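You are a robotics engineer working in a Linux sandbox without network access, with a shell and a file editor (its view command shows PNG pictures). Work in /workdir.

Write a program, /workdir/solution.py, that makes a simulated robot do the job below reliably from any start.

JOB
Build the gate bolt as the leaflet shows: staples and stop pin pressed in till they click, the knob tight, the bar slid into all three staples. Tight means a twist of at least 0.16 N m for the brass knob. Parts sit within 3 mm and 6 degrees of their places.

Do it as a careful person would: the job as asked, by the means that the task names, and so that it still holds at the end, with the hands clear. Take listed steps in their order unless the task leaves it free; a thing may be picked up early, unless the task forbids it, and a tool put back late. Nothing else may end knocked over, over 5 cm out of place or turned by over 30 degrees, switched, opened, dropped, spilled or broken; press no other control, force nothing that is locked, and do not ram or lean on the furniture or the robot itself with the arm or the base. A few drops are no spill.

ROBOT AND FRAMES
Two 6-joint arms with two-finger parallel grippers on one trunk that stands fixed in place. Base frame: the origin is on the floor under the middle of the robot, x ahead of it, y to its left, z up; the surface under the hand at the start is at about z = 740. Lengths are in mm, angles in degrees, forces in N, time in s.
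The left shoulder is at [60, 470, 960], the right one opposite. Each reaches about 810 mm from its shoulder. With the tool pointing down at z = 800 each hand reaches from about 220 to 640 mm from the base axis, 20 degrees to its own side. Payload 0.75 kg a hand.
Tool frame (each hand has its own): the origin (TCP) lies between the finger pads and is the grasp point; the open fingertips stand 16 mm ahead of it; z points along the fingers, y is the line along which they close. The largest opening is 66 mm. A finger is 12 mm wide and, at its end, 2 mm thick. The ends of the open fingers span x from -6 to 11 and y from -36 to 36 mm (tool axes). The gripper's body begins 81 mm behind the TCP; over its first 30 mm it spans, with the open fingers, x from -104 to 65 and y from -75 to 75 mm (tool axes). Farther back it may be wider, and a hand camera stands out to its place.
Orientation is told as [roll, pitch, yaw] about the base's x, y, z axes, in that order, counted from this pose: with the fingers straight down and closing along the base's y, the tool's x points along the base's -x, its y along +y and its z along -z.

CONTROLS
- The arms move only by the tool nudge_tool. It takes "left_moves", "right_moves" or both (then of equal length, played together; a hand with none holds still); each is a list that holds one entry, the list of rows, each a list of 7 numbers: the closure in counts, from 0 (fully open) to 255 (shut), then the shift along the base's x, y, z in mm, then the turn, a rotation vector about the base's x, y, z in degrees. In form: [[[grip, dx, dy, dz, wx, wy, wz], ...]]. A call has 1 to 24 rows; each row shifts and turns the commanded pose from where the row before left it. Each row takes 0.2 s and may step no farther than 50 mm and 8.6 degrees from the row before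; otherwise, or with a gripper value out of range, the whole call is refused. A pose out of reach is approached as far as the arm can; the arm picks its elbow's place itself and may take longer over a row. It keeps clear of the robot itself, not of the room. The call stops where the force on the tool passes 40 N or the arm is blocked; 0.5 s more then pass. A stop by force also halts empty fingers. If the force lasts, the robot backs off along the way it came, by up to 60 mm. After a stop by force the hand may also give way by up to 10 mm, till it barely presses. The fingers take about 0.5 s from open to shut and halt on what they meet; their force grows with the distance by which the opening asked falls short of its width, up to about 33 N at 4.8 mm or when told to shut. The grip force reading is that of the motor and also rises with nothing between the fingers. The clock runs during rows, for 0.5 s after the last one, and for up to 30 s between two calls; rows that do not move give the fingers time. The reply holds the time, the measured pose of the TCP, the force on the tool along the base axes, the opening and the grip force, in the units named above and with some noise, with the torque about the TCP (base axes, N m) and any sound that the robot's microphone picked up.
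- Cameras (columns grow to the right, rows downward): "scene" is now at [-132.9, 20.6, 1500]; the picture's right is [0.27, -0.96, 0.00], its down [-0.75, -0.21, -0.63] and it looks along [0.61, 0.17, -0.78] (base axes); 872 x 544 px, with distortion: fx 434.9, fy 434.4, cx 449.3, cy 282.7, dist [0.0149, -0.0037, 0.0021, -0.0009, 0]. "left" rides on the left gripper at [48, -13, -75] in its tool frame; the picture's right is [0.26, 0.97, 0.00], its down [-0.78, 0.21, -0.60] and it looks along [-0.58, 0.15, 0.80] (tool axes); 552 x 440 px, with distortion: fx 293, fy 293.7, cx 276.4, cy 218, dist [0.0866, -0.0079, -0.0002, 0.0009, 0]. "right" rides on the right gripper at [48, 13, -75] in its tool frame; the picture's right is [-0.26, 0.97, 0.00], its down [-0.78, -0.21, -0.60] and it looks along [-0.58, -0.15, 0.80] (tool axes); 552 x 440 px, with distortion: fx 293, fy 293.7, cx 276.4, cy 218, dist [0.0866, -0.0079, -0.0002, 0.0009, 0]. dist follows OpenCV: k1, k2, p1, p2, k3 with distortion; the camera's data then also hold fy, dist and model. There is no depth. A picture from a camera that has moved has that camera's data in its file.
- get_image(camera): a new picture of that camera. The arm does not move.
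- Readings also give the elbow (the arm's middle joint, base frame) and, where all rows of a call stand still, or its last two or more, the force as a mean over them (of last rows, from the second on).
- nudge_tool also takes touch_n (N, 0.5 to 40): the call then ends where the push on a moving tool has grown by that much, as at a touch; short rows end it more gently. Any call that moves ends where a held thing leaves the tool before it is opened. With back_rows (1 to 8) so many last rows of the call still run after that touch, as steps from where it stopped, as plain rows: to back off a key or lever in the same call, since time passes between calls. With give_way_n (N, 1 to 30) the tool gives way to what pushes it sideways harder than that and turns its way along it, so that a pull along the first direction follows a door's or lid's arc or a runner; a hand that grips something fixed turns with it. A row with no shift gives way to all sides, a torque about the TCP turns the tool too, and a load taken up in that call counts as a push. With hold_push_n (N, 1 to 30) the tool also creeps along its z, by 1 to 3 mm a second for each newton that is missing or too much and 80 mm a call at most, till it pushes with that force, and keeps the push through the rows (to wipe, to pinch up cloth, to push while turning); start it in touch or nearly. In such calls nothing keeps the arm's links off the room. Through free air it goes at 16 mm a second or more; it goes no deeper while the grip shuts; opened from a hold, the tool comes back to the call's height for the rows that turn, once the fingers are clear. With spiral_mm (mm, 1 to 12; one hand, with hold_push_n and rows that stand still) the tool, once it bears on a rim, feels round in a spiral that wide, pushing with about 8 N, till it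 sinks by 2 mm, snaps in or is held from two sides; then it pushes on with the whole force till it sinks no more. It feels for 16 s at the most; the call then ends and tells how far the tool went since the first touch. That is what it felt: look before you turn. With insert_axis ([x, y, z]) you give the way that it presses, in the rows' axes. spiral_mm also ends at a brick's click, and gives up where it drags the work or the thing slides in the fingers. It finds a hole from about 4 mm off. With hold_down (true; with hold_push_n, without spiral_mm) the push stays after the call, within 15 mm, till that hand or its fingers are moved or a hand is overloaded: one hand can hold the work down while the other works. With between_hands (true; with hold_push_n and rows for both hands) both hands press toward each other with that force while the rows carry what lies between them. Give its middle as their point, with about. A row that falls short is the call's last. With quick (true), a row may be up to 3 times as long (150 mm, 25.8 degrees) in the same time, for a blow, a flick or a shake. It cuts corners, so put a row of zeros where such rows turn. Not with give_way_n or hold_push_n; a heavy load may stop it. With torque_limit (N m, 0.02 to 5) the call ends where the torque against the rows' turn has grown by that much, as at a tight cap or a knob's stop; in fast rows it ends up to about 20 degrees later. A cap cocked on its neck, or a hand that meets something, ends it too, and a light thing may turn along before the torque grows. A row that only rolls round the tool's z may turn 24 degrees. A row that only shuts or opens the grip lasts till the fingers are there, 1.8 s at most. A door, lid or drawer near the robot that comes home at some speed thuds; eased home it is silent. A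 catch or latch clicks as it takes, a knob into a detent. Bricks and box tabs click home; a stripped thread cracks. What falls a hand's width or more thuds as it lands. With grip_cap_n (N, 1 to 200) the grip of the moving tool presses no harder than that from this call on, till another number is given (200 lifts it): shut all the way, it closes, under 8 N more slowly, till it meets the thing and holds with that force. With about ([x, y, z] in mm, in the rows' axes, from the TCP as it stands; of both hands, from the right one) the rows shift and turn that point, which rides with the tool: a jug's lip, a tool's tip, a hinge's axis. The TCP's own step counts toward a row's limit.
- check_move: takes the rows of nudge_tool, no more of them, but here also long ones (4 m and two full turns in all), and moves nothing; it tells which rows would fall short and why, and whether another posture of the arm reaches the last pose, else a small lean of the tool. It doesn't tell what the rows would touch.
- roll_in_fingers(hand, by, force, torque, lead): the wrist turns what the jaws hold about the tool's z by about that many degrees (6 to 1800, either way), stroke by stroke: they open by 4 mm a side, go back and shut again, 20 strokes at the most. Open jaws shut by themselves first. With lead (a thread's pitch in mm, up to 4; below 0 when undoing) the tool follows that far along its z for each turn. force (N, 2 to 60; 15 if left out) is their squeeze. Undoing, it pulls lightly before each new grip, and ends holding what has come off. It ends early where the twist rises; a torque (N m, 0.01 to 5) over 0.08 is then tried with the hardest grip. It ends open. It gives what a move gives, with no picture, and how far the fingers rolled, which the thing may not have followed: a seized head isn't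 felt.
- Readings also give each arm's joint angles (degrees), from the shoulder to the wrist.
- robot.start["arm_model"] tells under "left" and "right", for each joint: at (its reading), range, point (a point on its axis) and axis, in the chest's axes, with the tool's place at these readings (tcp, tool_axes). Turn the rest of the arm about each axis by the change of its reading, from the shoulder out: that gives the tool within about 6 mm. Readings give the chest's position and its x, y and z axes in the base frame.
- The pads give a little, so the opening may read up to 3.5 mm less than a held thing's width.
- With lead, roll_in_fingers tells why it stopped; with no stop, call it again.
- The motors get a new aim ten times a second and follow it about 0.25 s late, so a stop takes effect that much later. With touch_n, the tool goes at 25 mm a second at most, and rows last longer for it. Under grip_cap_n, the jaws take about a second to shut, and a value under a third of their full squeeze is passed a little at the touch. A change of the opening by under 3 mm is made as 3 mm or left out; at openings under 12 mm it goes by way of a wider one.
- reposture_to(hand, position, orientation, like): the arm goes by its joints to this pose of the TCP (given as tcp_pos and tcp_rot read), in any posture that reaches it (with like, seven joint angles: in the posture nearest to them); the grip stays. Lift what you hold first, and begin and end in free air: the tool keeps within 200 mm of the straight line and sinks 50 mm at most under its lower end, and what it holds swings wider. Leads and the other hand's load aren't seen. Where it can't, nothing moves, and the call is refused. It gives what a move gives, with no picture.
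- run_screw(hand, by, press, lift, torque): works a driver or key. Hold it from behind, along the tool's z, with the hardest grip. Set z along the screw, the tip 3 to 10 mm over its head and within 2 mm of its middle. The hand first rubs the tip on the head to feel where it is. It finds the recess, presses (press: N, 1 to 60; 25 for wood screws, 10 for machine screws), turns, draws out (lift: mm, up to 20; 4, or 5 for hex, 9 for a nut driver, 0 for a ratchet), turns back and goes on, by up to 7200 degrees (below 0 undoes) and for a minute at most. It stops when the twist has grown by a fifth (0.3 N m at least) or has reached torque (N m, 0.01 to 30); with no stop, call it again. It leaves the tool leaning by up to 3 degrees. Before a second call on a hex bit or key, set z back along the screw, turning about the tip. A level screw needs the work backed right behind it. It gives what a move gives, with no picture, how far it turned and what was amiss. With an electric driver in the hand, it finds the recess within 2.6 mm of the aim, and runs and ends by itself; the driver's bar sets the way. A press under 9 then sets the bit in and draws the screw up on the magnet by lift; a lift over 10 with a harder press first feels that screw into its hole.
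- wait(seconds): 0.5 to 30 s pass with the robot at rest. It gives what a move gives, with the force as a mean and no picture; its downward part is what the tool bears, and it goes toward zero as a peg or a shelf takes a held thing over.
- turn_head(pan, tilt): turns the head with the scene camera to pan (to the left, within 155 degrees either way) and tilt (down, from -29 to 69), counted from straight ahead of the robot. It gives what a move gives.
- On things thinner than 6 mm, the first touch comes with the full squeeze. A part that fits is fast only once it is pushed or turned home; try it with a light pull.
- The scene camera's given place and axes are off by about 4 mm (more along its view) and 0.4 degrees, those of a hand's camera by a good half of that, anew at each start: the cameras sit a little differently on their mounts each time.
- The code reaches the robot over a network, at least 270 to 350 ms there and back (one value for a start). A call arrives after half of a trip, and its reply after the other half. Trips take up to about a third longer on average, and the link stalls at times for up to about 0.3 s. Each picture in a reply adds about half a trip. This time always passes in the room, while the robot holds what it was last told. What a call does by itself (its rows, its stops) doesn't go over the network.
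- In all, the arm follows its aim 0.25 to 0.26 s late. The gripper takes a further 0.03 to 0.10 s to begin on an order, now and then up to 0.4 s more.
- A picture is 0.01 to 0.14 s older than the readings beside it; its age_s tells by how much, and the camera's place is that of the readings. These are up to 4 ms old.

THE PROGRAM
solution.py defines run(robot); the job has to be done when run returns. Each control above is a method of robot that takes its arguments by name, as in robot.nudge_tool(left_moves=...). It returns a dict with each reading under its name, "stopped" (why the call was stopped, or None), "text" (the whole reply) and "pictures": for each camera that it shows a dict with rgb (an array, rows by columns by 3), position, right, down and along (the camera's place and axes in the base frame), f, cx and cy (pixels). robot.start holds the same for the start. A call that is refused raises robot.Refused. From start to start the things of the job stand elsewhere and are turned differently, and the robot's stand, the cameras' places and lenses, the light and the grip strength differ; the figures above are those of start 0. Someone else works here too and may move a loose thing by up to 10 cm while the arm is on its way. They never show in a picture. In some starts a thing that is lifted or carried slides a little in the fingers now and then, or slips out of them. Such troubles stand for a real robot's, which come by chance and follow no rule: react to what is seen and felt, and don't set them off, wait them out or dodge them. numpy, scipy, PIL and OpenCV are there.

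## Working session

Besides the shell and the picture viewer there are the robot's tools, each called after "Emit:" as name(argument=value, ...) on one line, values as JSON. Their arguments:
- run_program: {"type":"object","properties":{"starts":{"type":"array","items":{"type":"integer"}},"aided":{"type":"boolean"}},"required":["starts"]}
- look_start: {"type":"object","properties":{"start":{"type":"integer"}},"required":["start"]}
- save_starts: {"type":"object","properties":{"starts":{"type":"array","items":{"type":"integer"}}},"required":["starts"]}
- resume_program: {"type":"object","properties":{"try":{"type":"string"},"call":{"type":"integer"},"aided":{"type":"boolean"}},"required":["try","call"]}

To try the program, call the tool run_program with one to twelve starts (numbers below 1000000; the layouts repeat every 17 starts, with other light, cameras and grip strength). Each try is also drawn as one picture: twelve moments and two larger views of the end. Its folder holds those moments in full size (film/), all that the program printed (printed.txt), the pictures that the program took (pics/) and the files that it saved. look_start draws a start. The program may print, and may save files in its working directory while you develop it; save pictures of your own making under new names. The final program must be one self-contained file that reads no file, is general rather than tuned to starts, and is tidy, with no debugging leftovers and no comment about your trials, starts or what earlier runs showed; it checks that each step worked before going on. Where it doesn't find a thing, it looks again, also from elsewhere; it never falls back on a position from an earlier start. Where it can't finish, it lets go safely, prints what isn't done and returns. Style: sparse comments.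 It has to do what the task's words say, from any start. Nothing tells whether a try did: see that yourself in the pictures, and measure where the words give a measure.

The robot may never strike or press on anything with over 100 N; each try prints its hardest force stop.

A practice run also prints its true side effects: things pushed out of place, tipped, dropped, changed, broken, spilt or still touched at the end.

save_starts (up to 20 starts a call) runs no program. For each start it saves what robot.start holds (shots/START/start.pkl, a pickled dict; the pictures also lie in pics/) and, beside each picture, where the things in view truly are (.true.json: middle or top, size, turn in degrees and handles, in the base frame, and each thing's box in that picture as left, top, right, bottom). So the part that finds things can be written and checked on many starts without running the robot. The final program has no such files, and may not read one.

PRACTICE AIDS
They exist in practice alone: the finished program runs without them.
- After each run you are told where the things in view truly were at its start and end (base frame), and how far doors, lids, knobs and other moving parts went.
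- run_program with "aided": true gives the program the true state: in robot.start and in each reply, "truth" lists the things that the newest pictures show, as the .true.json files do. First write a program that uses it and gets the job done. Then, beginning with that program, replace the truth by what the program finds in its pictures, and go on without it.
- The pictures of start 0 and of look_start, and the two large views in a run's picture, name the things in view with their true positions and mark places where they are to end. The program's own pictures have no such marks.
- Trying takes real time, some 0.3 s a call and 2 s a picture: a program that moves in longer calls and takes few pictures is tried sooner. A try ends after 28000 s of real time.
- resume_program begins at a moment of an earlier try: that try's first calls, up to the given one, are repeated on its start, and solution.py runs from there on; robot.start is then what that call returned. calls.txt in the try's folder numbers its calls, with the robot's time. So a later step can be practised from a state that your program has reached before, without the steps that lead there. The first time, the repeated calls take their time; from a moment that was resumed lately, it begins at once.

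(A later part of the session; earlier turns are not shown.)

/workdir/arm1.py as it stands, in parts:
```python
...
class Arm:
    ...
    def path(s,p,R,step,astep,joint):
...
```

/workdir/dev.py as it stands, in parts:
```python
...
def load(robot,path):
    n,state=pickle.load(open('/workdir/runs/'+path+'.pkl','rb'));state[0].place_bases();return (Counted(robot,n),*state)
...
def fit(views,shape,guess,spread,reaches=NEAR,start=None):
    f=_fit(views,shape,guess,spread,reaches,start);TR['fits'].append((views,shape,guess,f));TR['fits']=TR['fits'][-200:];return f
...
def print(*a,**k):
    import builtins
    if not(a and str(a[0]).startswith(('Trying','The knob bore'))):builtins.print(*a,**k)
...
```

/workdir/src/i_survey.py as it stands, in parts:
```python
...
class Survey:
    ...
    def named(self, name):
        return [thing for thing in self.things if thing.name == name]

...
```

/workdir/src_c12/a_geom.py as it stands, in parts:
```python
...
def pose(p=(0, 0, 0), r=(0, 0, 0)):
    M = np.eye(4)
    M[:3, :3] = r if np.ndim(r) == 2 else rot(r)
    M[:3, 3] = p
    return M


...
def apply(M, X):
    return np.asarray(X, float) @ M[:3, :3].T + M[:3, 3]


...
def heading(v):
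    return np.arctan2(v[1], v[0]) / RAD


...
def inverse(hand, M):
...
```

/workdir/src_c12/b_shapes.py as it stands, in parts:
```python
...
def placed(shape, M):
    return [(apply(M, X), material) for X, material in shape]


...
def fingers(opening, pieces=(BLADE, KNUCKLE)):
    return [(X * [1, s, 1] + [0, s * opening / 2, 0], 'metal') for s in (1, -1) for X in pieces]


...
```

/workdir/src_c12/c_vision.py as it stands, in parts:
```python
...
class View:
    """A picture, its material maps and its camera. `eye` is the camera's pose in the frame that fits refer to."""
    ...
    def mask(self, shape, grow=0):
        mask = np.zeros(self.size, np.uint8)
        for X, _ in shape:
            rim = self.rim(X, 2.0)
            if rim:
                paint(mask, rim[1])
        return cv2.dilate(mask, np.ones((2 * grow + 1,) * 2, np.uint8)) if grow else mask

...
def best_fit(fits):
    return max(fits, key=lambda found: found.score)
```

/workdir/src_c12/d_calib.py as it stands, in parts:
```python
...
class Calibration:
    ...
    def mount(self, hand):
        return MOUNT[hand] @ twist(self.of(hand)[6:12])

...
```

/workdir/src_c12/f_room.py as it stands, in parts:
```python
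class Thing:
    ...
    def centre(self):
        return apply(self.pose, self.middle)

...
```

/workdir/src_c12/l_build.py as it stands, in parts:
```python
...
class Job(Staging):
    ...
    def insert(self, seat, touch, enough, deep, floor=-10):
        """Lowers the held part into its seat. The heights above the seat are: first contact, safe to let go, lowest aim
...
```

View /workdir/v/a.png

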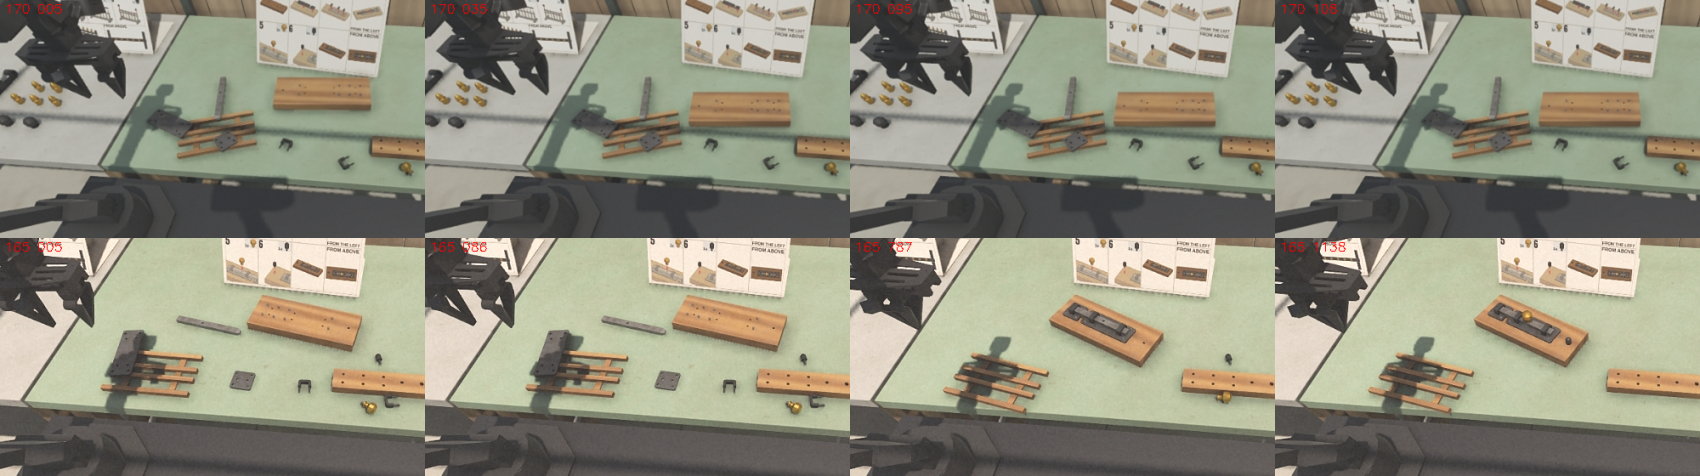

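```bash
cd /workdir && cat src/k_board.py; cat > /tmp/r1.py <<'E'
import sys;sys.path.insert(0,'/workdir')
from dev import *
for run in sys.argv[1:]:
    for f in sorted(glob.glob(f'/workdir/runs/{run}/ck_*.pkl'),key=os.path.getmtime)[1:8]:
        j=pickle.load(open(f,'rb'))
        print(os.path.basename(f)[3:-4][:22],j.robot.n,[(t.name[:5],*t.centre[:2].round().astype(int).tolist(),round(heading(t.pose[:,0]))) for t in j.things if t.name in('board','rest','bar','back plate','keeper plate')])
E
python3 /tmp/r1.py 063_start170 061_start165
```

```text
# Places along the board's axis where the builder works, and how far from its shoulder they may be:
# with the board across its line of sight, and with the board in that line.
STATIONS = np.array([(-10, 575, 620), (102, 575, 620), (2, 560, 560), (-163, 570, 620), (-180, 600, 630), (PIN_X, 610, 610),
                     (-55, 535, 690), (35, 535, 690), (102, 535, 690)], float)
EDGE = np.unique(lattice(-150, 150, -58, 58, 0, 1, 15)[:, :2], axis=0) @ (1, 1j)
EDGE = EDGE[(abs(EDGE.real) == 150) | (abs(EDGE.imag) == 58)]
CORNERS = abs(EDGE) == abs(EDGE).max()
PEGS = np.array([x + 1j * y for x in (PEG_X[0], PEG_X[-1]) for y in (-PEG_Y, PEG_Y)])
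PASSAGE = np.array([300 - 60j, 300, 300 + 60j, 350 - 50j, 350, 350 + 50j, 410])
COMPASS = np.exp(2j * np.pi * np.arange(16) / 16)
DRAG_RADIUS = 125.0
Pull = collections.namedtuple('Pull', 'hand peg way track')


def footprint(thing):
    """A function that gives the distances of points from the rectangle that a thing covers."""
    (x, y), size, yaw = cv2.minAreaRect(apply(thing.pose, thing.corners)[:, :2].astype(np.float32))

    def distance(z):
        z = (z - complex(x, y)) * np.exp(-1j * yaw * RAD)
        return np.hypot(np.maximum(abs(z.real) - size[0] / 2, 0), np.maximum(abs(z.imag) - size[1] / 2, 0))
    return distance


def shortfall(hand, centre, axis, leaflet):
    """By how much the board's place misses what an arm needs to do the whole job. Below zero, there is that much to spare."""
    z = centre[:, None] + axis[:, None] * STATIONS[:, 0] - flat(shoulder(hand))
    along = abs((z / axis[:, None]).real) / abs(z)
    far = abs(z) - STATIONS[:, 1] - (STATIONS[:, 2] - STATIONS[:, 1]) * along ** np.where(STATIONS[:, 2] < 690, 2, 1)
    room = np.array([25, 95, 140, 95]) - leaflet(centre[:, None] + axis[:, None] * np.array([-260, -170, 0, 110]))
    return np.c_[far, 340 - abs(z), 300 * (along[:, -3:] - 0.85), room].max(1)


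def plan_pulls(hand, board, things, table):
    """The cheapest way to pull the board to an arm by its pegs: the cost, the pulls and the parts in their way."""
    others = [thing for thing in things if thing is not board and thing is not ROBOT]
    prints = [footprint(thing) for thing in others]
    leaflet = prints[[thing.name for thing in others].index('leaflet')]
    centre, axis = np.array([flat(board.pose[:, 3])]), np.array([flat(board.pose[:, 0])])
    if shortfall(hand, centre, axis, leaflet)[0] < 0:
        return 0, [], []
    margins = [min(16, distance(centre + axis * EDGE).min() - 1.5) for distance in prints]
    brink = min(0, inland(table, centre + axis * EDGE).min() - 1.5)
    fixed = np.array([not thing.carry for thing in others])
    beam, best = [(0, centre[0], axis[0], np.zeros(len(others), bool), [])], None
    for _ in range(4):
        moves = [(node, puller, peg, way) for node in beam for puller in SIDE for peg in PEGS for way in COMPASS
                 if abs(node[1] + node[2] * peg - flat(shoulder(puller))) < 665]
        if not moves:
            break
        cost, centre, axis, met = (np.array([move[0][k] for move in moves]) for k in range(4))
        base, peg, way = np.array([(flat(shoulder(puller)), peg, 12 * way) for _, puller, peg, way in moves]).T
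        alive, track, nodes = np.ones(len(moves), bool), [], []
        for n in range(1, 19):
            lever = axis * peg
            axis = axis * np.exp(1j * (lever.conj() * way).imag / (DRAG_RADIUS ** 2 + abs(lever) ** 2))
            centre = centre + lever + way - axis * peg
            track.append((centre, axis))
            edge = centre[:, None] + axis[:, None] * EDGE
            met = met | np.array([distance(edge).min(1) < max(margin, 0.5) for distance, margin in zip(prints, margins)]).T
            alive &= ~met[:, fixed].any(1) & (inland(table, edge[:, CORNERS]).min(1) > brink)
            alive &= abs(centre + axis * peg - base) < 665
            total, short = cost + 1 + n / 25 + 0.7 * met.sum(1), shortfall(hand, centre, axis, leaflet) + 14
            z = (PASSAGE - centre[:, None]) / axis[:, None]
            barred = ((abs(z.real) < 185) & (abs(z.imag) < 93)).mean(1)
            rank = total + np.maximum(short, 0) / 20 + np.maximum(short, -20) / 40 + 3 * barred ** 2
            nodes += [(rank[k], short[k], n, k, total[k] - 0.7 * met[k].sum(), centre[k], axis[k], met[k])
                      for k in np.flatnonzero(alive)]
        beam, seen = [], set()
        for rank, short, n, k, spent, c, a, hit in sorted(nodes, key=lambda node: node[0]):
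            cell = (round(c.real / 35), round(c.imag / 35), round(np.angle(a) / 0.2))
            if (short < 0 and (not best or rank < best[0])) or (cell not in seen and len(beam) < 30):
                node, puller, grabbed, towards = moves[k]
                pulls = node[4] + [Pull(puller, grabbed, 12 * n * towards, [(cs[k], axes[k]) for cs, axes in track[:n]])]
                if short < 0 and (not best or rank < best[0]):
                    best = rank, pulls, [thing for thing, h in zip(others, hit) if h]
                beam.append((spent, c, a, hit, pulls))
                seen.add(cell)
        if best and best[0] < min(node[0] for node in beam) + 1:
            break
    return best


class Staging(Handling):
    """Brings the board within the builder's reach."""

    def board_at(self, centre, axis):
        return self.board.laid_at((centre.real, centre.imag), np.angle(axis) / RAD)

    def choose_builder(self):
        def cost(arm):
            plan = plan_pulls(arm.hand, self.board, self.things, self.table)
            far = [part for part in self.things if part.carry and abs(flat(part.centre - shoulder(arm.hand))) > 600]
            return (plan[0] if plan else 100) + sum(1.8 if part.name in LEANING else 0.5 for part in far)
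        self.builder = min(self.arms, key=cost)

    def pull(self, pull):
        arm, way = self.arms[pull.hand == 'right'], shift(pull.way.real, pull.way.imag)
        peg = lambda: apply(self.board.pose, (pull.peg.real, pull.peg.imag, 1.5))
        outward = heading(peg() + way[:3, 3] / 2 - shoulder(arm.hand))
        options = [grip for yaw in (90, 60, 120)
                   for grip in grips(peg(), -EZ, rot((outward + yaw) * EZ) @ EX, 6, LEANS, (8,), rise=4.9)]
        ends = lambda grip: (grip.pose, way @ grip.pose)
        grip = best_of(options, lambda grip: grip.weight * min(arm.ease(*ends(grip)), 14),
                       lambda grip: grip.weight * (6 + min(self.leeway(M, grip.opening, self.board) for M in ends(grip))))
        if grip is None:
            raise Trouble('the board is out of reach')
        G = inv(self.board.pose) @ grip.pose
        self.use(arm).open_to(grip.opening)
        arm.travel(shift(z=38) @ grip.pose, self.things)
        with self.trying(grip.pose):
            self.see_board(arm.look())
            G = self.board.pose @ G
            self.reach_down(arm, G)
            arm.open_to(0)
            if not EMPTY < arm.opening < 8:
                raise Trouble('the grip on the peg failed')
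        self.board.mark = None
        try:
            arm.glide(G, way @ G, 25)
        finally:
            done = min(gap(arm.tool, G)[0] / abs(pull.way), 1)
            self.board.pose = self.board_at(*pull.track[round(done * (len(pull.track) - 1))]).pose
        arm.open_to(grip.opening)
        arm.rise(40)
        self.find_board(arm)

    def bring_board(self):
        for _ in range(12):
            plan = plan_pulls(self.builder.hand, self.board, self.things, self.table)
            if not plan:
                break
            _, pulls, in_the_way = plan
            if not pulls:
                return self.calibrate(self.builder, [self.board], 4)
            lane = [self.board_at(*state) for pull in pulls for state in pull.track[::-3]]
            for part in in_the_way:
                self.locate(part)
                if not self.move(part, part.mount[:2], lane):
                    raise Trouble(f'there is no room for the {part.name}')
            if not in_the_way:
                self.pull(pulls[0])
        raise Trouble('the board cannot be brought within reach')
find_the_parts 70 [('board', 493, 115, -85), ('rest', 381, 392, 108), ('back ', 402, 541, -111), ('bar', 515, 421, -169), ('keepe', 355, 361, 45)]
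choose_an_arm 103 [('board', 493, 115, -85), ('rest', 381, 392, 108), ('back ', 402, 541, -111), ('bar', 515, 421, -169), ('keepe', 355, 361, 45)]
bring_the_board_within 103 [('board', 493, 115, -85), ('rest', 381, 392, 108), ('back ', 402, 541, -111), ('bar', 515, 421, -169), ('keepe', 355, 361, 45)]
lay_the_back_plate_on_ 152 [('board', 530, 219, -107), ('rest', 381, 392, 108), ('back ', 402, 541, -111), ('bar', 515, 421, -169), ('keepe', 355, 361, 45)]
lay_the_keeper_plate_o 190 [('board', 530, 219, -107), ('rest', 380, 388, 108), ('bar', 515, 421, -169), ('keepe', 355, 361, 45)]
press_staple_1_in 223 [('board', 530, 218, -108), ('rest', 381, 389, 108), ('bar', 515, 421, -169)]
press_staple_2_in 297 [('board', 531, 220, -107), ('rest', 381, 389, 108), ('bar', 515, 421, -169)]
find_the_parts 47 [('board', 563, 129, 78), ('rest', 366, 493, 89), ('back ', 422, 584, 8), ('bar', 532, 396, -101), ('keepe', 358, 264, 176)]
choose_an_arm 77 [('board', 563, 129, 78), ('rest', 366, 493, 89), ('back ', 422, 584, 8), ('bar', 532, 396, -101), ('keepe', 358, 264, 176)]
bring_the_board_within 77 [('board', 563, 129, 78), ('rest', 366, 493, 89), ('back ', 422, 584, 8), ('bar', 532, 396, -101), ('keepe', 358, 264, 176)]
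lay_the_back_plate_on_ 137 [('board', 526, 262, 65), ('rest', 366, 493, 89), ('back ', 422, 584, 8), ('keepe', 358, 264, 176), ('bar', 559, 462, 0)]
lay_the_keeper_plate_o 176 [('board', 526, 262, 65), ('rest', 366, 493, 89), ('keepe', 358, 264, 176), ('bar', 559, 462, 0)]
press_staple_1_in 212 [('board', 526, 262, 65), ('rest', 366, 493, 89), ('bar', 559, 462, 0)]
press_staple_2_in 286 [('board', 526, 262, 65), ('rest', 366, 493, 89), ('bar', 559, 462, 0)]
```

```bash
cd /workdir && sed -i 's/\[1:8\]/[7:]/' /tmp/r1.py && python3 /tmp/r1.py 063_start170 061_start165 | cut -c1-120;  W=170 ./L 063_start170 'travel|send|fit\[|let_go|tw |plan_move|park|open_to|settle' | sed -n '/##### start_the_bar/,/##### screw/p' | head -60
```

```text
press_staple_2_in 297 [('board', 531, 220, -107), ('rest', 381, 389, 108), ('bar', 515, 421, -169)]
press_staple_3_in 392 [('board', 530, 219, -108), ('rest', 381, 389, 108), ('bar', 515, 421, -169)]
start_the_bar 521 [('board', 530, 219, -107), ('rest', 381, 389, 108), ('bar', 515, 421, -169)]
slide_the_bar_in 592 [('board', 530, 218, -107), ('rest', 380, 389, 108), ('bar', 554, 294, -107)]
screw_the_knob_in 628 [('board', 530, 218, -107), ('rest', 380, 389, 108), ('bar', 524, 199, -107)]
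press_the_staple_home_ 910 [('board', 524, 210, -4), ('rest', 333, 383, 79), ('bar', 544, 208, -3)]
bring_the_bar_back_to_ 929 [('board', 525, 210, -3), ('rest', 333, 383, 79), ('bar', 544, 208, -3)]
press_the_stop_pin_in 934 [('board', 525, 210, -4), ('rest', 333, 383, 79), ('bar', 546, 209, -4)]
end 1076 [('board', 524, 210, -4), ('rest', 333, 383, 79), ('bar', 546, 209, -4)]
press_staple_2_in 286 [('board', 526, 262, 65), ('rest', 366, 493, 89), ('bar', 559, 462, 0)]
press_staple_3_in 374 [('board', 526, 262, 65), ('rest', 366, 493, 89), ('bar', 559, 462, 0)]
start_the_bar 467 [('board', 527, 263, 65), ('rest', 366, 493, 89), ('bar', 559, 462, 0)]
slide_the_bar_in 669 [('board', 527, 261, 65), ('rest', 366, 493, 89), ('bar', 493, 189, 65)]
screw_the_knob_in 704 [('board', 526, 262, 65), ('rest', 366, 493, 89), ('bar', 535, 281, 65)]
bring_the_bar_back_to_ 940 [('board', 526, 262, 65), ('rest', 337, 499, 78), ('bar', 535, 281, 65)]
press_the_stop_pin_in 970 [('board', 526, 262, 65), ('rest', 337, 499, 78), ('bar', 535, 280, 65)]
end 1066 [('board', 526, 261, 65), ('rest', 337, 499, 78), ('bar', 535, 280, 65)]
##### start_the_bar 521 t 1192.4 real 617 cpu 97
=== ck start_the_bar 521
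521 > fetch bar[515 421 753] (@[-163. 0. 11.]) 
    526-526 find_bore left bar[514 417 754] (View,View) => @[514.4 417.3 753.7] 
  521-526 examine bar[515 421 753] => bar[514 417 754] cpu1.9
  526 > pick left bar[514 417 754] grip(z[ 0. 0. -1.],o32,w1.00) @[0. 0. 6.]
    530-530 confirm View bar[514 417 754] 
    533-537 creep @[518.8 418.4 769.2] [ 3.5 0. 16.2] 4.50 [ 0. -0. -1.] => 0.08 miss [-0.1 0.2 -0.2 0.3 -0.1 -0.1] F[-5.1, 0.4, -0.3] 
    541-541 unthread left 
  526-542 pick 
521-542 fetch => @[-163. 0. 11.] cpu2.5
   see_board s=1.00 [ 0.7 -0.1 0.2 -0. 0. 0.1]
544-545 sight 
554-568 creep @[571.4 350.4 795.4] [90. 0. 13.8] 2.50 [-0.3 -1. 0. ] => 0.12 miss [ 0.3 -0.1 0.6 0.2 -0.5 0.1] F[3.5, -1.2, -3.6] 
568-573 creep @[565.4 331.4 794.6] [ 3.5 0. 16.2] 5 [-0.3 -1. 0. ] => -3.73 miss [ 1.3 3.6 0. -0.1 -0.8 0.1] F[-2.4, 1.0, -3.8] 
573-578 creep @[560. 314.2 794.1] [ 3.5 0. 16.2] 5 [-0.3 -1. 0. ] => -3.10 miss [ 0.6 3.2 0.3 0. -0.5 0.2] F[4.2, -1.0, -2.2] 
578-585 creep @[554.6 297. 793.7] [ 3.5 0. 16.2] 5 [-0.3 -1. 0. ] => -0.97 miss [ 0.3 0.9 0. 0.2 -0.7 -0.3] F[-0.5, 1.6, -3.6] 
   see_board s=0.80 [-0.4 0.2 -0.1 -0. 0. 0.1]
587-592 see_bar bar[554 294 779] (([..],hole)) => -78.82 

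##### slide_the_bar_in 592 t 1316.8 real 672 cpu 101
=== ck slide_the_bar_in 592
   see_board s=0.83 [ 0. 0.2 0.4 -0.1 -0. 0.1]
592-596 see_bar bar[554 294 779] (([..],hole)) => -78.73 
596 > slide bar[554 294 779] 99.53
  600-606 creep @[585.2 394.1 795.1] [ 3.5 0. 16.2] 4.50 [ 0. 0. -1.] => -0.60 miss [-0.3 0.3 0.5 -0.2 0.2 -0.1] F[0.0, 0.5, -0.3] 
  606-621 shove @[585.2 394.1 794.1] [-0.3 -1. 0. ] 104.53 => 104.28 
596-623 slide cpu2.5
   see_board s=0.94 [ 0.3 -0.5 -0.4 -0.1 -0. -0.2]
623-628 see_bar bar[524 199 779] (([..],hole)) => 19.97 

##### screw_the_knob_in 628 t 1395.9 real 717 cpu 105
```

```bash
cd /workdir && sed -n '/^704 > tighten/,/TROUBLE 842/p' runs/063_start170/log.txt | grep -E 'tw |turn_knob|\*\*\*|send' | sed 's/^ *//' | cut -c1-120 | sed -n '/tw 75[0-9]/,$p' | awk 'NR<=14||NR>=26'; ls runs/063_start170/film
```

```text
tw 750 q6 154.9 aim 155.0 [-0.03, 0.15, -0.03] [4.1, -2.2, 3.0] 25.6
tw 751 q6 79.5 aim 79.0 [0.1, 0.06, 0.13] [2.0, -1.5, 3.5] 25.6
tw 752 q6 2.3 aim 3.0 [0.33, 0.04, 0.05] [4.8, -2.7, 3.8] 25.6
tw 753 q6 -74.6 aim -73.0 [0.21, 0.13, 0.09] [3.3, -0.8, 3.6] 25.6
tw 754 q6 -149.5 aim -149.0 [0.04, -0.07, 0.15] [-11.1, 5.7, 1.2] 25.5
tw 755 q6 -157.7 aim -157.0 [0.07, -0.16, 0.14] [-10.5, 5.3, -0.2] 25.5
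750-755 turn_knob [-0. -0. -0. -0. -0. -1.] 0.07 => 0  
tw 766 q6 155.2 aim 155.6 [-0.01, 0.06, 0.0] [0.5, -0.4, -0.3] 25.5
tw 767 q6 155.2 aim 155.6 [-0.1, 0.1, 0.0] [-4.1, 1.3, 1.9] 25.5
tw 768 q6 80.1 aim 79.6 [0.1, 0.49, 0.18] [7.9, -5.5, 7.1] 25.3
tw 769 q6 79.0 aim 78.6 [-0.12, -0.01, 0.15] [-5.8, 2.9, 2.8] 25.3
tw 770 q6 77.7 aim 77.6 [-0.05, 0.0, 0.18] [-6.6, 3.2, 3.4] 25.3
tw 771 q6 76.6 aim 76.6 [-0.06, 0.03, 0.17] [-5.4, 3.4, 2.9] 25.3
tw 772 q6 75.4 aim 75.6 [0.27, 0.2, 0.1] [0.9, -1.1, 5.0] 25.3
tw 784 q6 63.7 aim 63.6 [-0.07, -0.01, 0.13] [-6.2, 3.6, 1.2] 25.3
tw 785 q6 62.2 aim 62.6 [0.27, 0.21, 0.1] [1.7, -0.6, 5.4] 25.3
tw 786 q6 61.6 aim 61.6 [-0.07, 0.0, 0.13] [-6.6, 3.3, 2.5] 25.3
tw 787 q6 -15.7 aim -14.4 [-0.24, -0.04, 0.07] [-8.2, 4.8, 2.2] 25.3
tw 788 q6 -92.5 aim -90.4 [-0.05, -0.1, 0.15] [-11.2, 6.2, 1.2] 25.3
tw 789 q6 -159.6 aim -158.4 [0.1, -0.08, 0.19] [-10.6, 6.0, 1.5] 25.3
767-789 turn_knob [-0. -0. -0. -0. -0. -1.] 0.06 => 0.12  
tw 799 q6 155.0 aim 155.8 [-0.12, -0.17, -0.02] [-8.2, 4.0, 0.9] 25.6
tw 800 q6 155.0 aim 155.8 [0.08, 0.04, 0.03] [-2.1, 1.5, 3.7] 25.6
tw 801 q6 79.6 aim 79.8 [0.17, 0.42, 0.13] [7.1, -4.6, 7.4] 25.6
tw 802 q6 2.0 aim 3.8 [0.12, -0.18, 0.1] [-10.5, 6.5, 5.8] 25.6
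tw 803 q6 -74.8 aim -72.2 [-0.09, 0.04, 0.16] [-12.0, 7.5, 3.4] 25.6
tw 804 q6 -149.9 aim -148.2 [0.14, 0.13, 0.16] [-2.8, 0.8, 2.8] 25.6
tw 805 q6 -157.7 aim -156.2 [0.03, 0.18, 0.17] [-2.7, 0.9, 3.0] 25.6
800-805 turn_knob [-0. -0. -0. -0. -0. -1.] 0.07 => 0  
tw 812 q6 155.2 aim 156.2 [-0.22, -0.11, 0.13] [-8.8, 4.5, 0.5] 25.3
tw 813 q6 155.2 aim 156.2 [0.0, 0.1, 0.01] [3.4, -1.1, 5.8] 25.3
tw 814 q6 79.8 aim 80.2 [0.23, 0.44, 0.15] [5.6, -4.0, 9.3] 25.3
tw 815 q6 2.2 aim 4.2 [0.16, -0.01, 0.1] [0.3, 0.6, 8.6] 25.3
tw 816 q6 -74.9 aim -71.8 [0.15, -0.03, 0.09] [-9.8, 5.9, 5.8] 25.3
tw 817 q6 -149.7 aim -147.8 [0.3, 0.23, 0.14] [-2.0, 2.0, 6.7] 25.3
tw 818 q6 -161.5 aim -159.8 [0.34, 0.11, 0.15] [-2.6, 1.1, 6.7] 25.3
813-818 turn_knob [-0. -0. -0. -0. -0. -1.] 0.08 => 0  
*** 820 ['heard: pop'] None
tw 827 q6 154.8 aim 156.3 [-0.02, 0.18, 0.08] [-6.1, 0.9, 0.2] 25.3
tw 828 q6 154.8 aim 156.3 [0.1, 0.12, 0.05] [-3.1, 1.3, 4.4] 25.3
tw 829 q6 79.4 aim 80.3 [0.05, -0.07, 0.1] [5.2, -4.2, 1.7] 25.3
tw 830 q6 1.9 aim 4.3 [0.07, 0.05, 0.1] [7.6, -6.5, 2.4] 25.3
tw 831 q6 -74.7 aim -71.7 [-0.13, -0.26, 0.14] [-6.1, 0.7, 2.1] 25.3
*** 832 [] stopped in row 13 (left hand): the torque grew by the amount asked; the commanded pose is now the measured on
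tw 832 q6 -124.3 aim -124.3 [0.11, 0.23, -0.31] [7.4, -3.3, 1.9] 25.3
tw 833 q6 -124.3 aim -125.3 [0.05, -0.16, -0.01] [0.5, -1.0, 0.0] 25.3
tw 834 q6 -125.0 aim -126.3 [0.08, -0.2, 0.23] [-6.9, 3.4, 0.1] 25.3
tw 835 q6 -125.7 aim -127.3 [0.24, 0.14, 0.38] [4.1, -4.2, 0.5] 25.3
828-835 turn_knob [-0. -0. -0. -0. -0. -1.] 0.07 => 0.31  
00_0s.png
01_72s.png
02_172s.png
03_326s.png
04_622s.png
05_797s.png
06_1154s.png
07_1467s.png
08_1913s.png
09_2195s.png
10_2342s.png
11_2467s.png
```

```bash
cd /workdir && sed -n '817,836p' runs/063_start170/calls.txt | tr '\n' ';'; sed -n '/^704 > tighten/,/TROUBLE 842/p' runs/063_start170/log.txt | sed -n '/813-818/,/tw 827/p' | cut -c1-170; python3 - <<'E'
import cv2,numpy as np
ims=[cv2.imread(f'/workdir/runs/063_start170/film/{n}.png') for n in('07_1467s','08_1913s','09_2195s')]
print(ims[0].shape)
h,w=ims[0].shape[:2]
cv2.imwrite('/workdir/v/a.png',np.hstack([cv2.resize(i[int(h*.22):int(h*.72),int(w*.17):int(w*.62)],(560,390),interpolation=cv2.INTER_CUBIC) for i in ims]))
E
```

```text
817 1903.7 s nudge_tool;818 1905.1 s nudge_tool;819 1906.7 s nudge_tool;820 1912.8 s nudge_tool;821 1918.5 s nudge_tool;822 1920.3 s nudge_tool;823 1921.9 s nudge_tool;824 1923.6 s nudge_tool;825 1925.2 s nudge_tool;826 1926.9 s nudge_tool;827 1928.5 s nudge_tool;828 1929.5 s nudge_tool;829 1937.7 s nudge_tool;830 1942.3 s nudge_tool;831 1947.0 s nudge_tool;832 1951.6 s nudge_tool;833 1953.4 s nudge_tool;834 1955.3 s nudge_tool;835 1957.2 s nudge_tool;836 1958.8 s nudge_tool;  813-818 turn_knob [-0. -0. -0. -0. -0. -1.] 0.08 => 0  
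  818-819 open_to 44 => None o=44.3 
      *** 820 ['heard: pop'] None
  822-825 settle @[529.9 217.  811.5] 0.70 1.20 [0. 0. 0.] => None miss [-0.3  0.3  1.1  0.  -0.7  0.2] F[-4.9, 1.9, -1.0] 
         tw 827 q6 154.8 aim 156.3 [-0.02, 0.18, 0.08] [-6.1, 0.9, 0.2] 25.3
(400, 640, 3)
```

View /workdir/v/a.png

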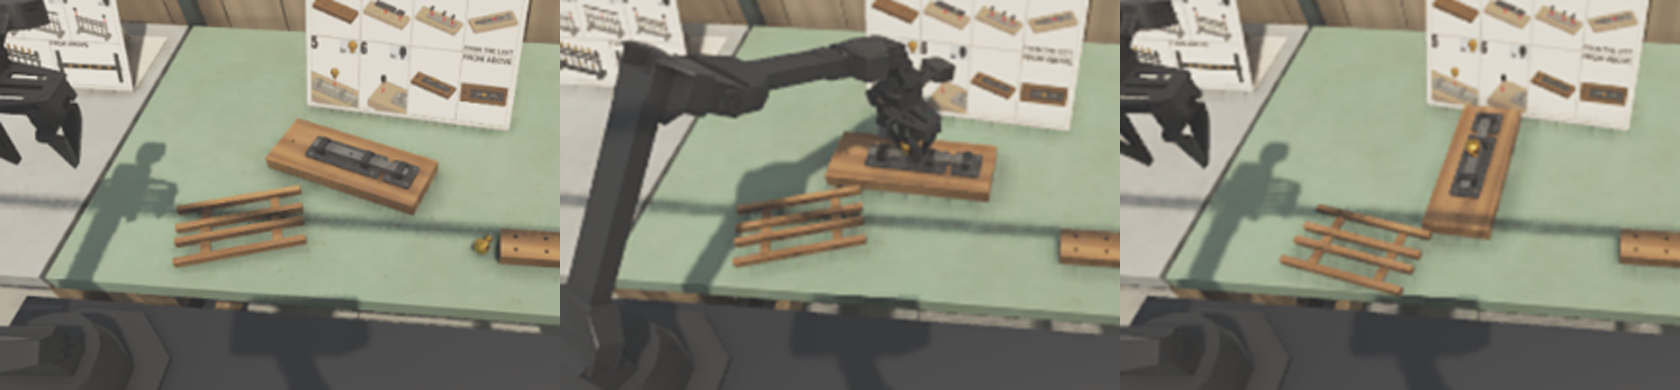

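```bash
cd /workdir; for d in runs/05[2-9]_start* runs/06*_start*; do [ -f $d/log.txt ] || continue; awk -v d=$(basename $d) '/^#####/{step=$2} /heard: pop/{p=1;n=$2;next} p&&/=>/{gsub(/^ +/,""); print d,n,step,substr($0,1,90); p=0}' $d/log.txt; done
```

```text
053_start89 559 start_the_bar 554-560 creep @[483.5 232.9 794.9] [ 3.5  0.  16.2] 5 [-0. -1.  0.] => -0.95 miss [-0.2  4
053_start89 641 slide_the_bar_in 636-650 shove @[487.9 338.5 794. ] [-0. -1.  0.] 101.63 => 103.20  
057_start125 846 slide_the_bar_in 838-852 shove @[277.3  95.5 794.3] [ 1.   0.3 -0. ] 106.21 => 105.69  
057_start127 1065 start_the_bar 1062-1067 creep @[517.6 244.8 795. ] [ 3.5  0.  16.2] 5 [-0.7 -0.7  0. ] => 0.23 miss [-0.
057_start128 1939 slide_the_bar_in 1934-1947 shove @[448.6 390.2 794.2] [ 0.2 -1.   0. ] 105.75 => 105.30  
057_start137 1693 press_staple_3_in 1699-1700 travel @[675.6 334.  818.6]  => None q[  5.  55.  55.  17.  55. 138.] t3783.6 
057_start137 2244 press_staple_3_in 2250-2251 travel @[674.9 351.2 818.5]  => None q[  3.  54.  57.  17.  55. 137.] t5028.4 
057_start137 2851 press_staple_3_in 2854-2856 travel @[675.9 372.4 821.4]  => None q[  4.  53.  55.  19.  55. -42.] t6403.3 
059_start149 546 slide_the_bar_in 541-556 shove @[456.2 437.  794.3] [ 0.4 -0.9 -0. ] 105.27 => 106.81  
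061_start162 557 slide_the_bar_in 552-567 shove @[492.6 403.7 794.3] [ 0.1 -1.   0. ] 104.39 => 104.18  
063_start170 820 screw_the_knob_in 822-825 settle @[529.9 217.  811.5] 0.70 1.20 [0. 0. 0.] => None miss [-0.3  0.3  1.1  0. 
063_start175 797 slide_the_bar_in 789-806 shove @[613.6 304.2 792.9] [-0.6 -0.8  0. ] 104.86 => 104.43  
063_start176 687 slide_the_bar_in 682-696 shove @[287.   98.2 794.1] [ 0.9  0.3 -0. ] 105.67 => 106.59  
```

```bash
cd /workdir && cat > /tmp/r2.py <<'E'
import sys;sys.path.insert(0,'/workdir')
from dev import *
R='/workdir/runs/'+sys.argv[1]
job=pickle.load(open(R+'/ck_end.pkl','rb'));j0=pickle.load(open(R+'/ck_choose_an_arm.pkl','rb'))
A,B=j0.named('rest')[0],job.named('rest')[0]
def pic(n):
    d=json.load(open(f'{R}/pics/{n}.json'));d['rgb']=cv2.imread(f'{R}/pics/{n}.png')[:,:,::-1].copy();return d
names=sorted((os.path.basename(f)[:-4] for f in glob.glob(R+'/pics/*.png')),key=lambda n:int(n.split('_')[0]))
out=[]
for n in names[3:]:
    cam=n.split('_')[1]
    if cam=='scene':continue
    d=json.load(open(f'{R}/pics/{n}.json'));d['rgb']=np.zeros((440,552,3),np.uint8)+50
    u=np.array([d['right'],d['down'],d['along']]).T;told=pose(d['position'],u)
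    X=apply(inv(told),A.centre)
    if X[2]<50 or abs(X[0]/X[2])>.8 or abs(X[1]/X[2])>.65:continue
    v=View(pic(n));q=inverse(cam,v.told@inv(MOUNT[cam]))
    if q is None:continue
    v.eye=job.cal.eye(cam,q)[0];v.hidden=v.mask(placed(fingers(66),v.eye@inv(job.cal.mount(cam))),3)
    f=best_fit(fit([v],A.shape,T.pose,ROUGH) for T in(A,B))
    if f.score>.6 and f.count>100:out.append((n.split('_')[0],*A.at(f.pose).centre[:2].round().astype(int).tolist()))
print(out[:200:3])
E
python3 /tmp/r2.py 061_start165 | cut -c1-1200
```

```text
[('215', 338, 500), ('662', 336, 500)]
```

```bash
cd /workdir && W=170 ./L 061_start165 'send|let_go|tw |plan_move|park|open_to' | sed -n '/##### bring_the_board/,/##### lay_the_keeper/p' | grep -v 'sight_mark\|fit\[16' | cut -c1-150 | head -60; ls runs/061_start165/*.jpg | sed -n '/f01[3-7]/p' | xargs -n1 basename | tr '\n' ' '
```

```text
##### bring_the_board_within_reach 77 t 215.2 real 163 cpu 27
=== ck bring_the_board_within_reach 77
    77-78 travel @[ 250. -480. 1050.] q[ -1. -31. 121. -7. 89. 1.] t241.9 
  78-79 travel @[517.6 373.2 892.6] q[ 17. 35. 73. -12. 87. -44.] t245.8 
  80-81 travel @[493.5 346.9 835.3] q[ 27. 26. 102. -35. 52. 41.] t250.4 
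  82-82 find_bore left bar[536 399 746] (View,View) => @[535.5 399.4 746.1] 
      fit[1]x14 s=0.99 n=11 d= [ 0.2 -0.2 -0. -0. 0. -0. ]
77-82 examine bar[532 396 751] => bar[536 399 746] 
    fit[1]x14 s=0.99 n=11 d= [ 0.2 -0.2 -0. -0. 0. -0. ]
82 > move bar[536 399 746] (grip(z[ 0. 0. -1.],o32,w1.00),grip(z[ 0. 0. -1.],o27,w0.80)) (board[524 261 759],board[533 229 759],board[542 196 759],boa
  82 > pick left bar[536 399 746] grip(z[ 0. 0. -1.],o32,w1.00) @[0. 0. 6.]
    83-84 travel @[534.8 396. 798.8] q[ 9. 39. 84. -1. 62. -95.] t261.4 
    85-85 confirm View bar[536 399 746] 
        fit[4]x1 s=0.42 n=221 d= [ 2.9 -0.6 0.3 0. -0. -0.1]
    85-87 settle @[534.8 396. 774.8] 1.50 3 miss [-1.1 0.1 -1.7 0.3 -0.1 0. ] F[3.7, 0.3, -1.6] 
    87-91 creep @[534.8 396. 761.8] [ 3.5 0. 16.2] 4.50 [ 0. -0. -1.] => -0.43 miss [ 0.3 0.4 0.3 0.4 -0.5 -0. ] F[4.1, -1.7, -2.7] 
    91-91 settle @[534.8 396. 760.8] 1.00 0.80 miss [ 0.3 0.4 -0.7 0.4 -0.5 -0. ] F[4.1, -1.7, -2.7] 
    92-92 unthread left 
  82-93 pick 
  93 > put_down left @[559. 462. 740.]
    93-94 travel @[562.8 462. 786.4] q[ 1. 41. 81. -3. 58. -1.] t280.5 
    94-95 settle @[562.8 462. 766.4] 2 2 miss [ 0.3 0.9 -0.7 0.1 0.1 -0.2] F[0.0, 0.1, -1.8] 
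    95-101 creep @[562.8 462. 761.4] => 1.01 miss [-0. -0. -0.9 -0.1 0.1 0.1] F[5.6, -0.5, -1.8] 
  93-103 put_down 
82-103 move => True cpu3.3
103 > pull (left,complex128,complex128,)
  104-105 travel @[563.8 55.8 825.8] q[40. 56. 49. -4. 54. 2.] t302.1 
   see_board s=0.87 [ 0.3 -0.5 -0.1 0. -0. -0. ]
  106-108 settle @[564.2 56.1 801.7] 1.50 3 miss [-0.8 -0.9 0.6 0.3 -0.4 -0.1] F[-10.8, 8.2, 0.2] 
  108-112 creep @[564.2 56.1 788.7] [ 3.5 0. 16.2] 4.50 [ 0. 0. -1.] => -0.27 miss [-0.8 -2. 0.1 -0.2 -0. 0.1] F[1.5, -0.2, -1.1] 
  112-114 settle @[564.2 56.1 787.7] 1.00 0.80 miss [ 0.4 -0.8 0.5 0. -0.5 0.3] F[-7.9, 6.1, -1.2] 
    124-125 travel @[512.5 298.6 958.9] q[11. 25. 77. 22. 79. 32.] t344.0 
  123-126 calibrate left 0 
103-126 pull 
  126-128 travel @[431.2 166.2 838.2] q[ 58. 48. 75. -50. 88. -33.] t352.1 
  129-131 travel @[554. 295.5 823.6] q[ 4. 55. 61. 43. 88. 56.] t361.4 
  132-133 travel @[508.6 346.1 829.5] q[ 4. 24. 113. 61. 35. -71.] t369.2 
  134-136 travel @[546. 239.8 845.7] q[ 35. 53. 51. -29. 89. 142.] t379.5 
126-137 calibrate left 4 cpu3.9

##### lay_the_back_plate_on_its_pegs 137 t 379.5 real 246 cpu 37
=== ck lay_the_back_plate_on_its_pegs 137
137 > fetch back plate[422 584 751] (@[-10. 0. 0.],@[-10. 0. 0.]) (@[-10. 0. 0.],@[-10. 0. 0.])
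    137-138 travel @[393.2 581.6 892.2] q[-25. -5. 133. 21. 34. 74.] t384.9 
    139-141 travel @[455.9 608.4 847.3] q[ -18. 41. 76. -3. 93. -140.] t395.7 
  137-142 examine back plate[422 584 751] => back plate[405 575 757] 
      fit[6]x7 s=0.13 n=389 d= [-0.6 0.7 0.1 0. 0. -9.5]
      fit[9]x7 s=0.93 n=497 d= [ 1.6 0.2 0.1 -0. 0. -1.5]
  142 > pick left back plate[405 575 757] grip(z[ 0. 0. -1.],o66,w1.00) @[0. 0. 0.]
    142-143 travel @[408. 574.9 809.3] q[-16. 17. 118. -1. 45. -21.] t402.4 
    144-144 confirm View back plate[404 575 757] 
        fit[9]x1 s=0.93 n=239 d= [-0.1 -0.1 -0.1 0. 0.1 -0. ]
    144-146 settle @[408. 574.8 785.2] 1.50 3 miss [-1.4 0.2 -0.6 -0.2 0.7 0. ] F[1.5, 0.7, -1.8] 
    146-150 creep @[408. 574.8 772.2] [ 3.5 0. 16.2] 4.50 [-0. -0. -1.] => 0.05 miss [-0.1 0. -0.1 -0.2 0.2 0.2] F[0.1, -0.8, -0.6] 
    150-154 settle @[408. 574.8 771.2] 1.00 0.80 miss [ 0.6 -0.4 0.1 -0.2 -0. 0.2] F[-0.3, 0.8, -3.0] 
  142-156 pick 
137-156 fetch => @[-10. 0. 0.] cpu2.2
156 > insert @[-10. 0. 0.] 8.60 3.30 0
  156-157 travel @[523.5 255.2 821.7] q[26. 41. 75. -4. 67. 89.] t427.1 
  157-159 settle @[523.5 255.2 803.7] 2 3 miss [-1. 0.4 0.3 0.4 0.1 -0.3] F[7.3, -4.1, -4.5] 
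f0132_sight_mark0.jpg f0134_sight_mark0.jpg f0137_sight_mark0.jpg f0142_examine0.jpg f0142_examine1.jpg f0144_confirm0.jpg f0160_sight0.jpg f0176_examine0.jpg f0176_examine1.jpg 
```

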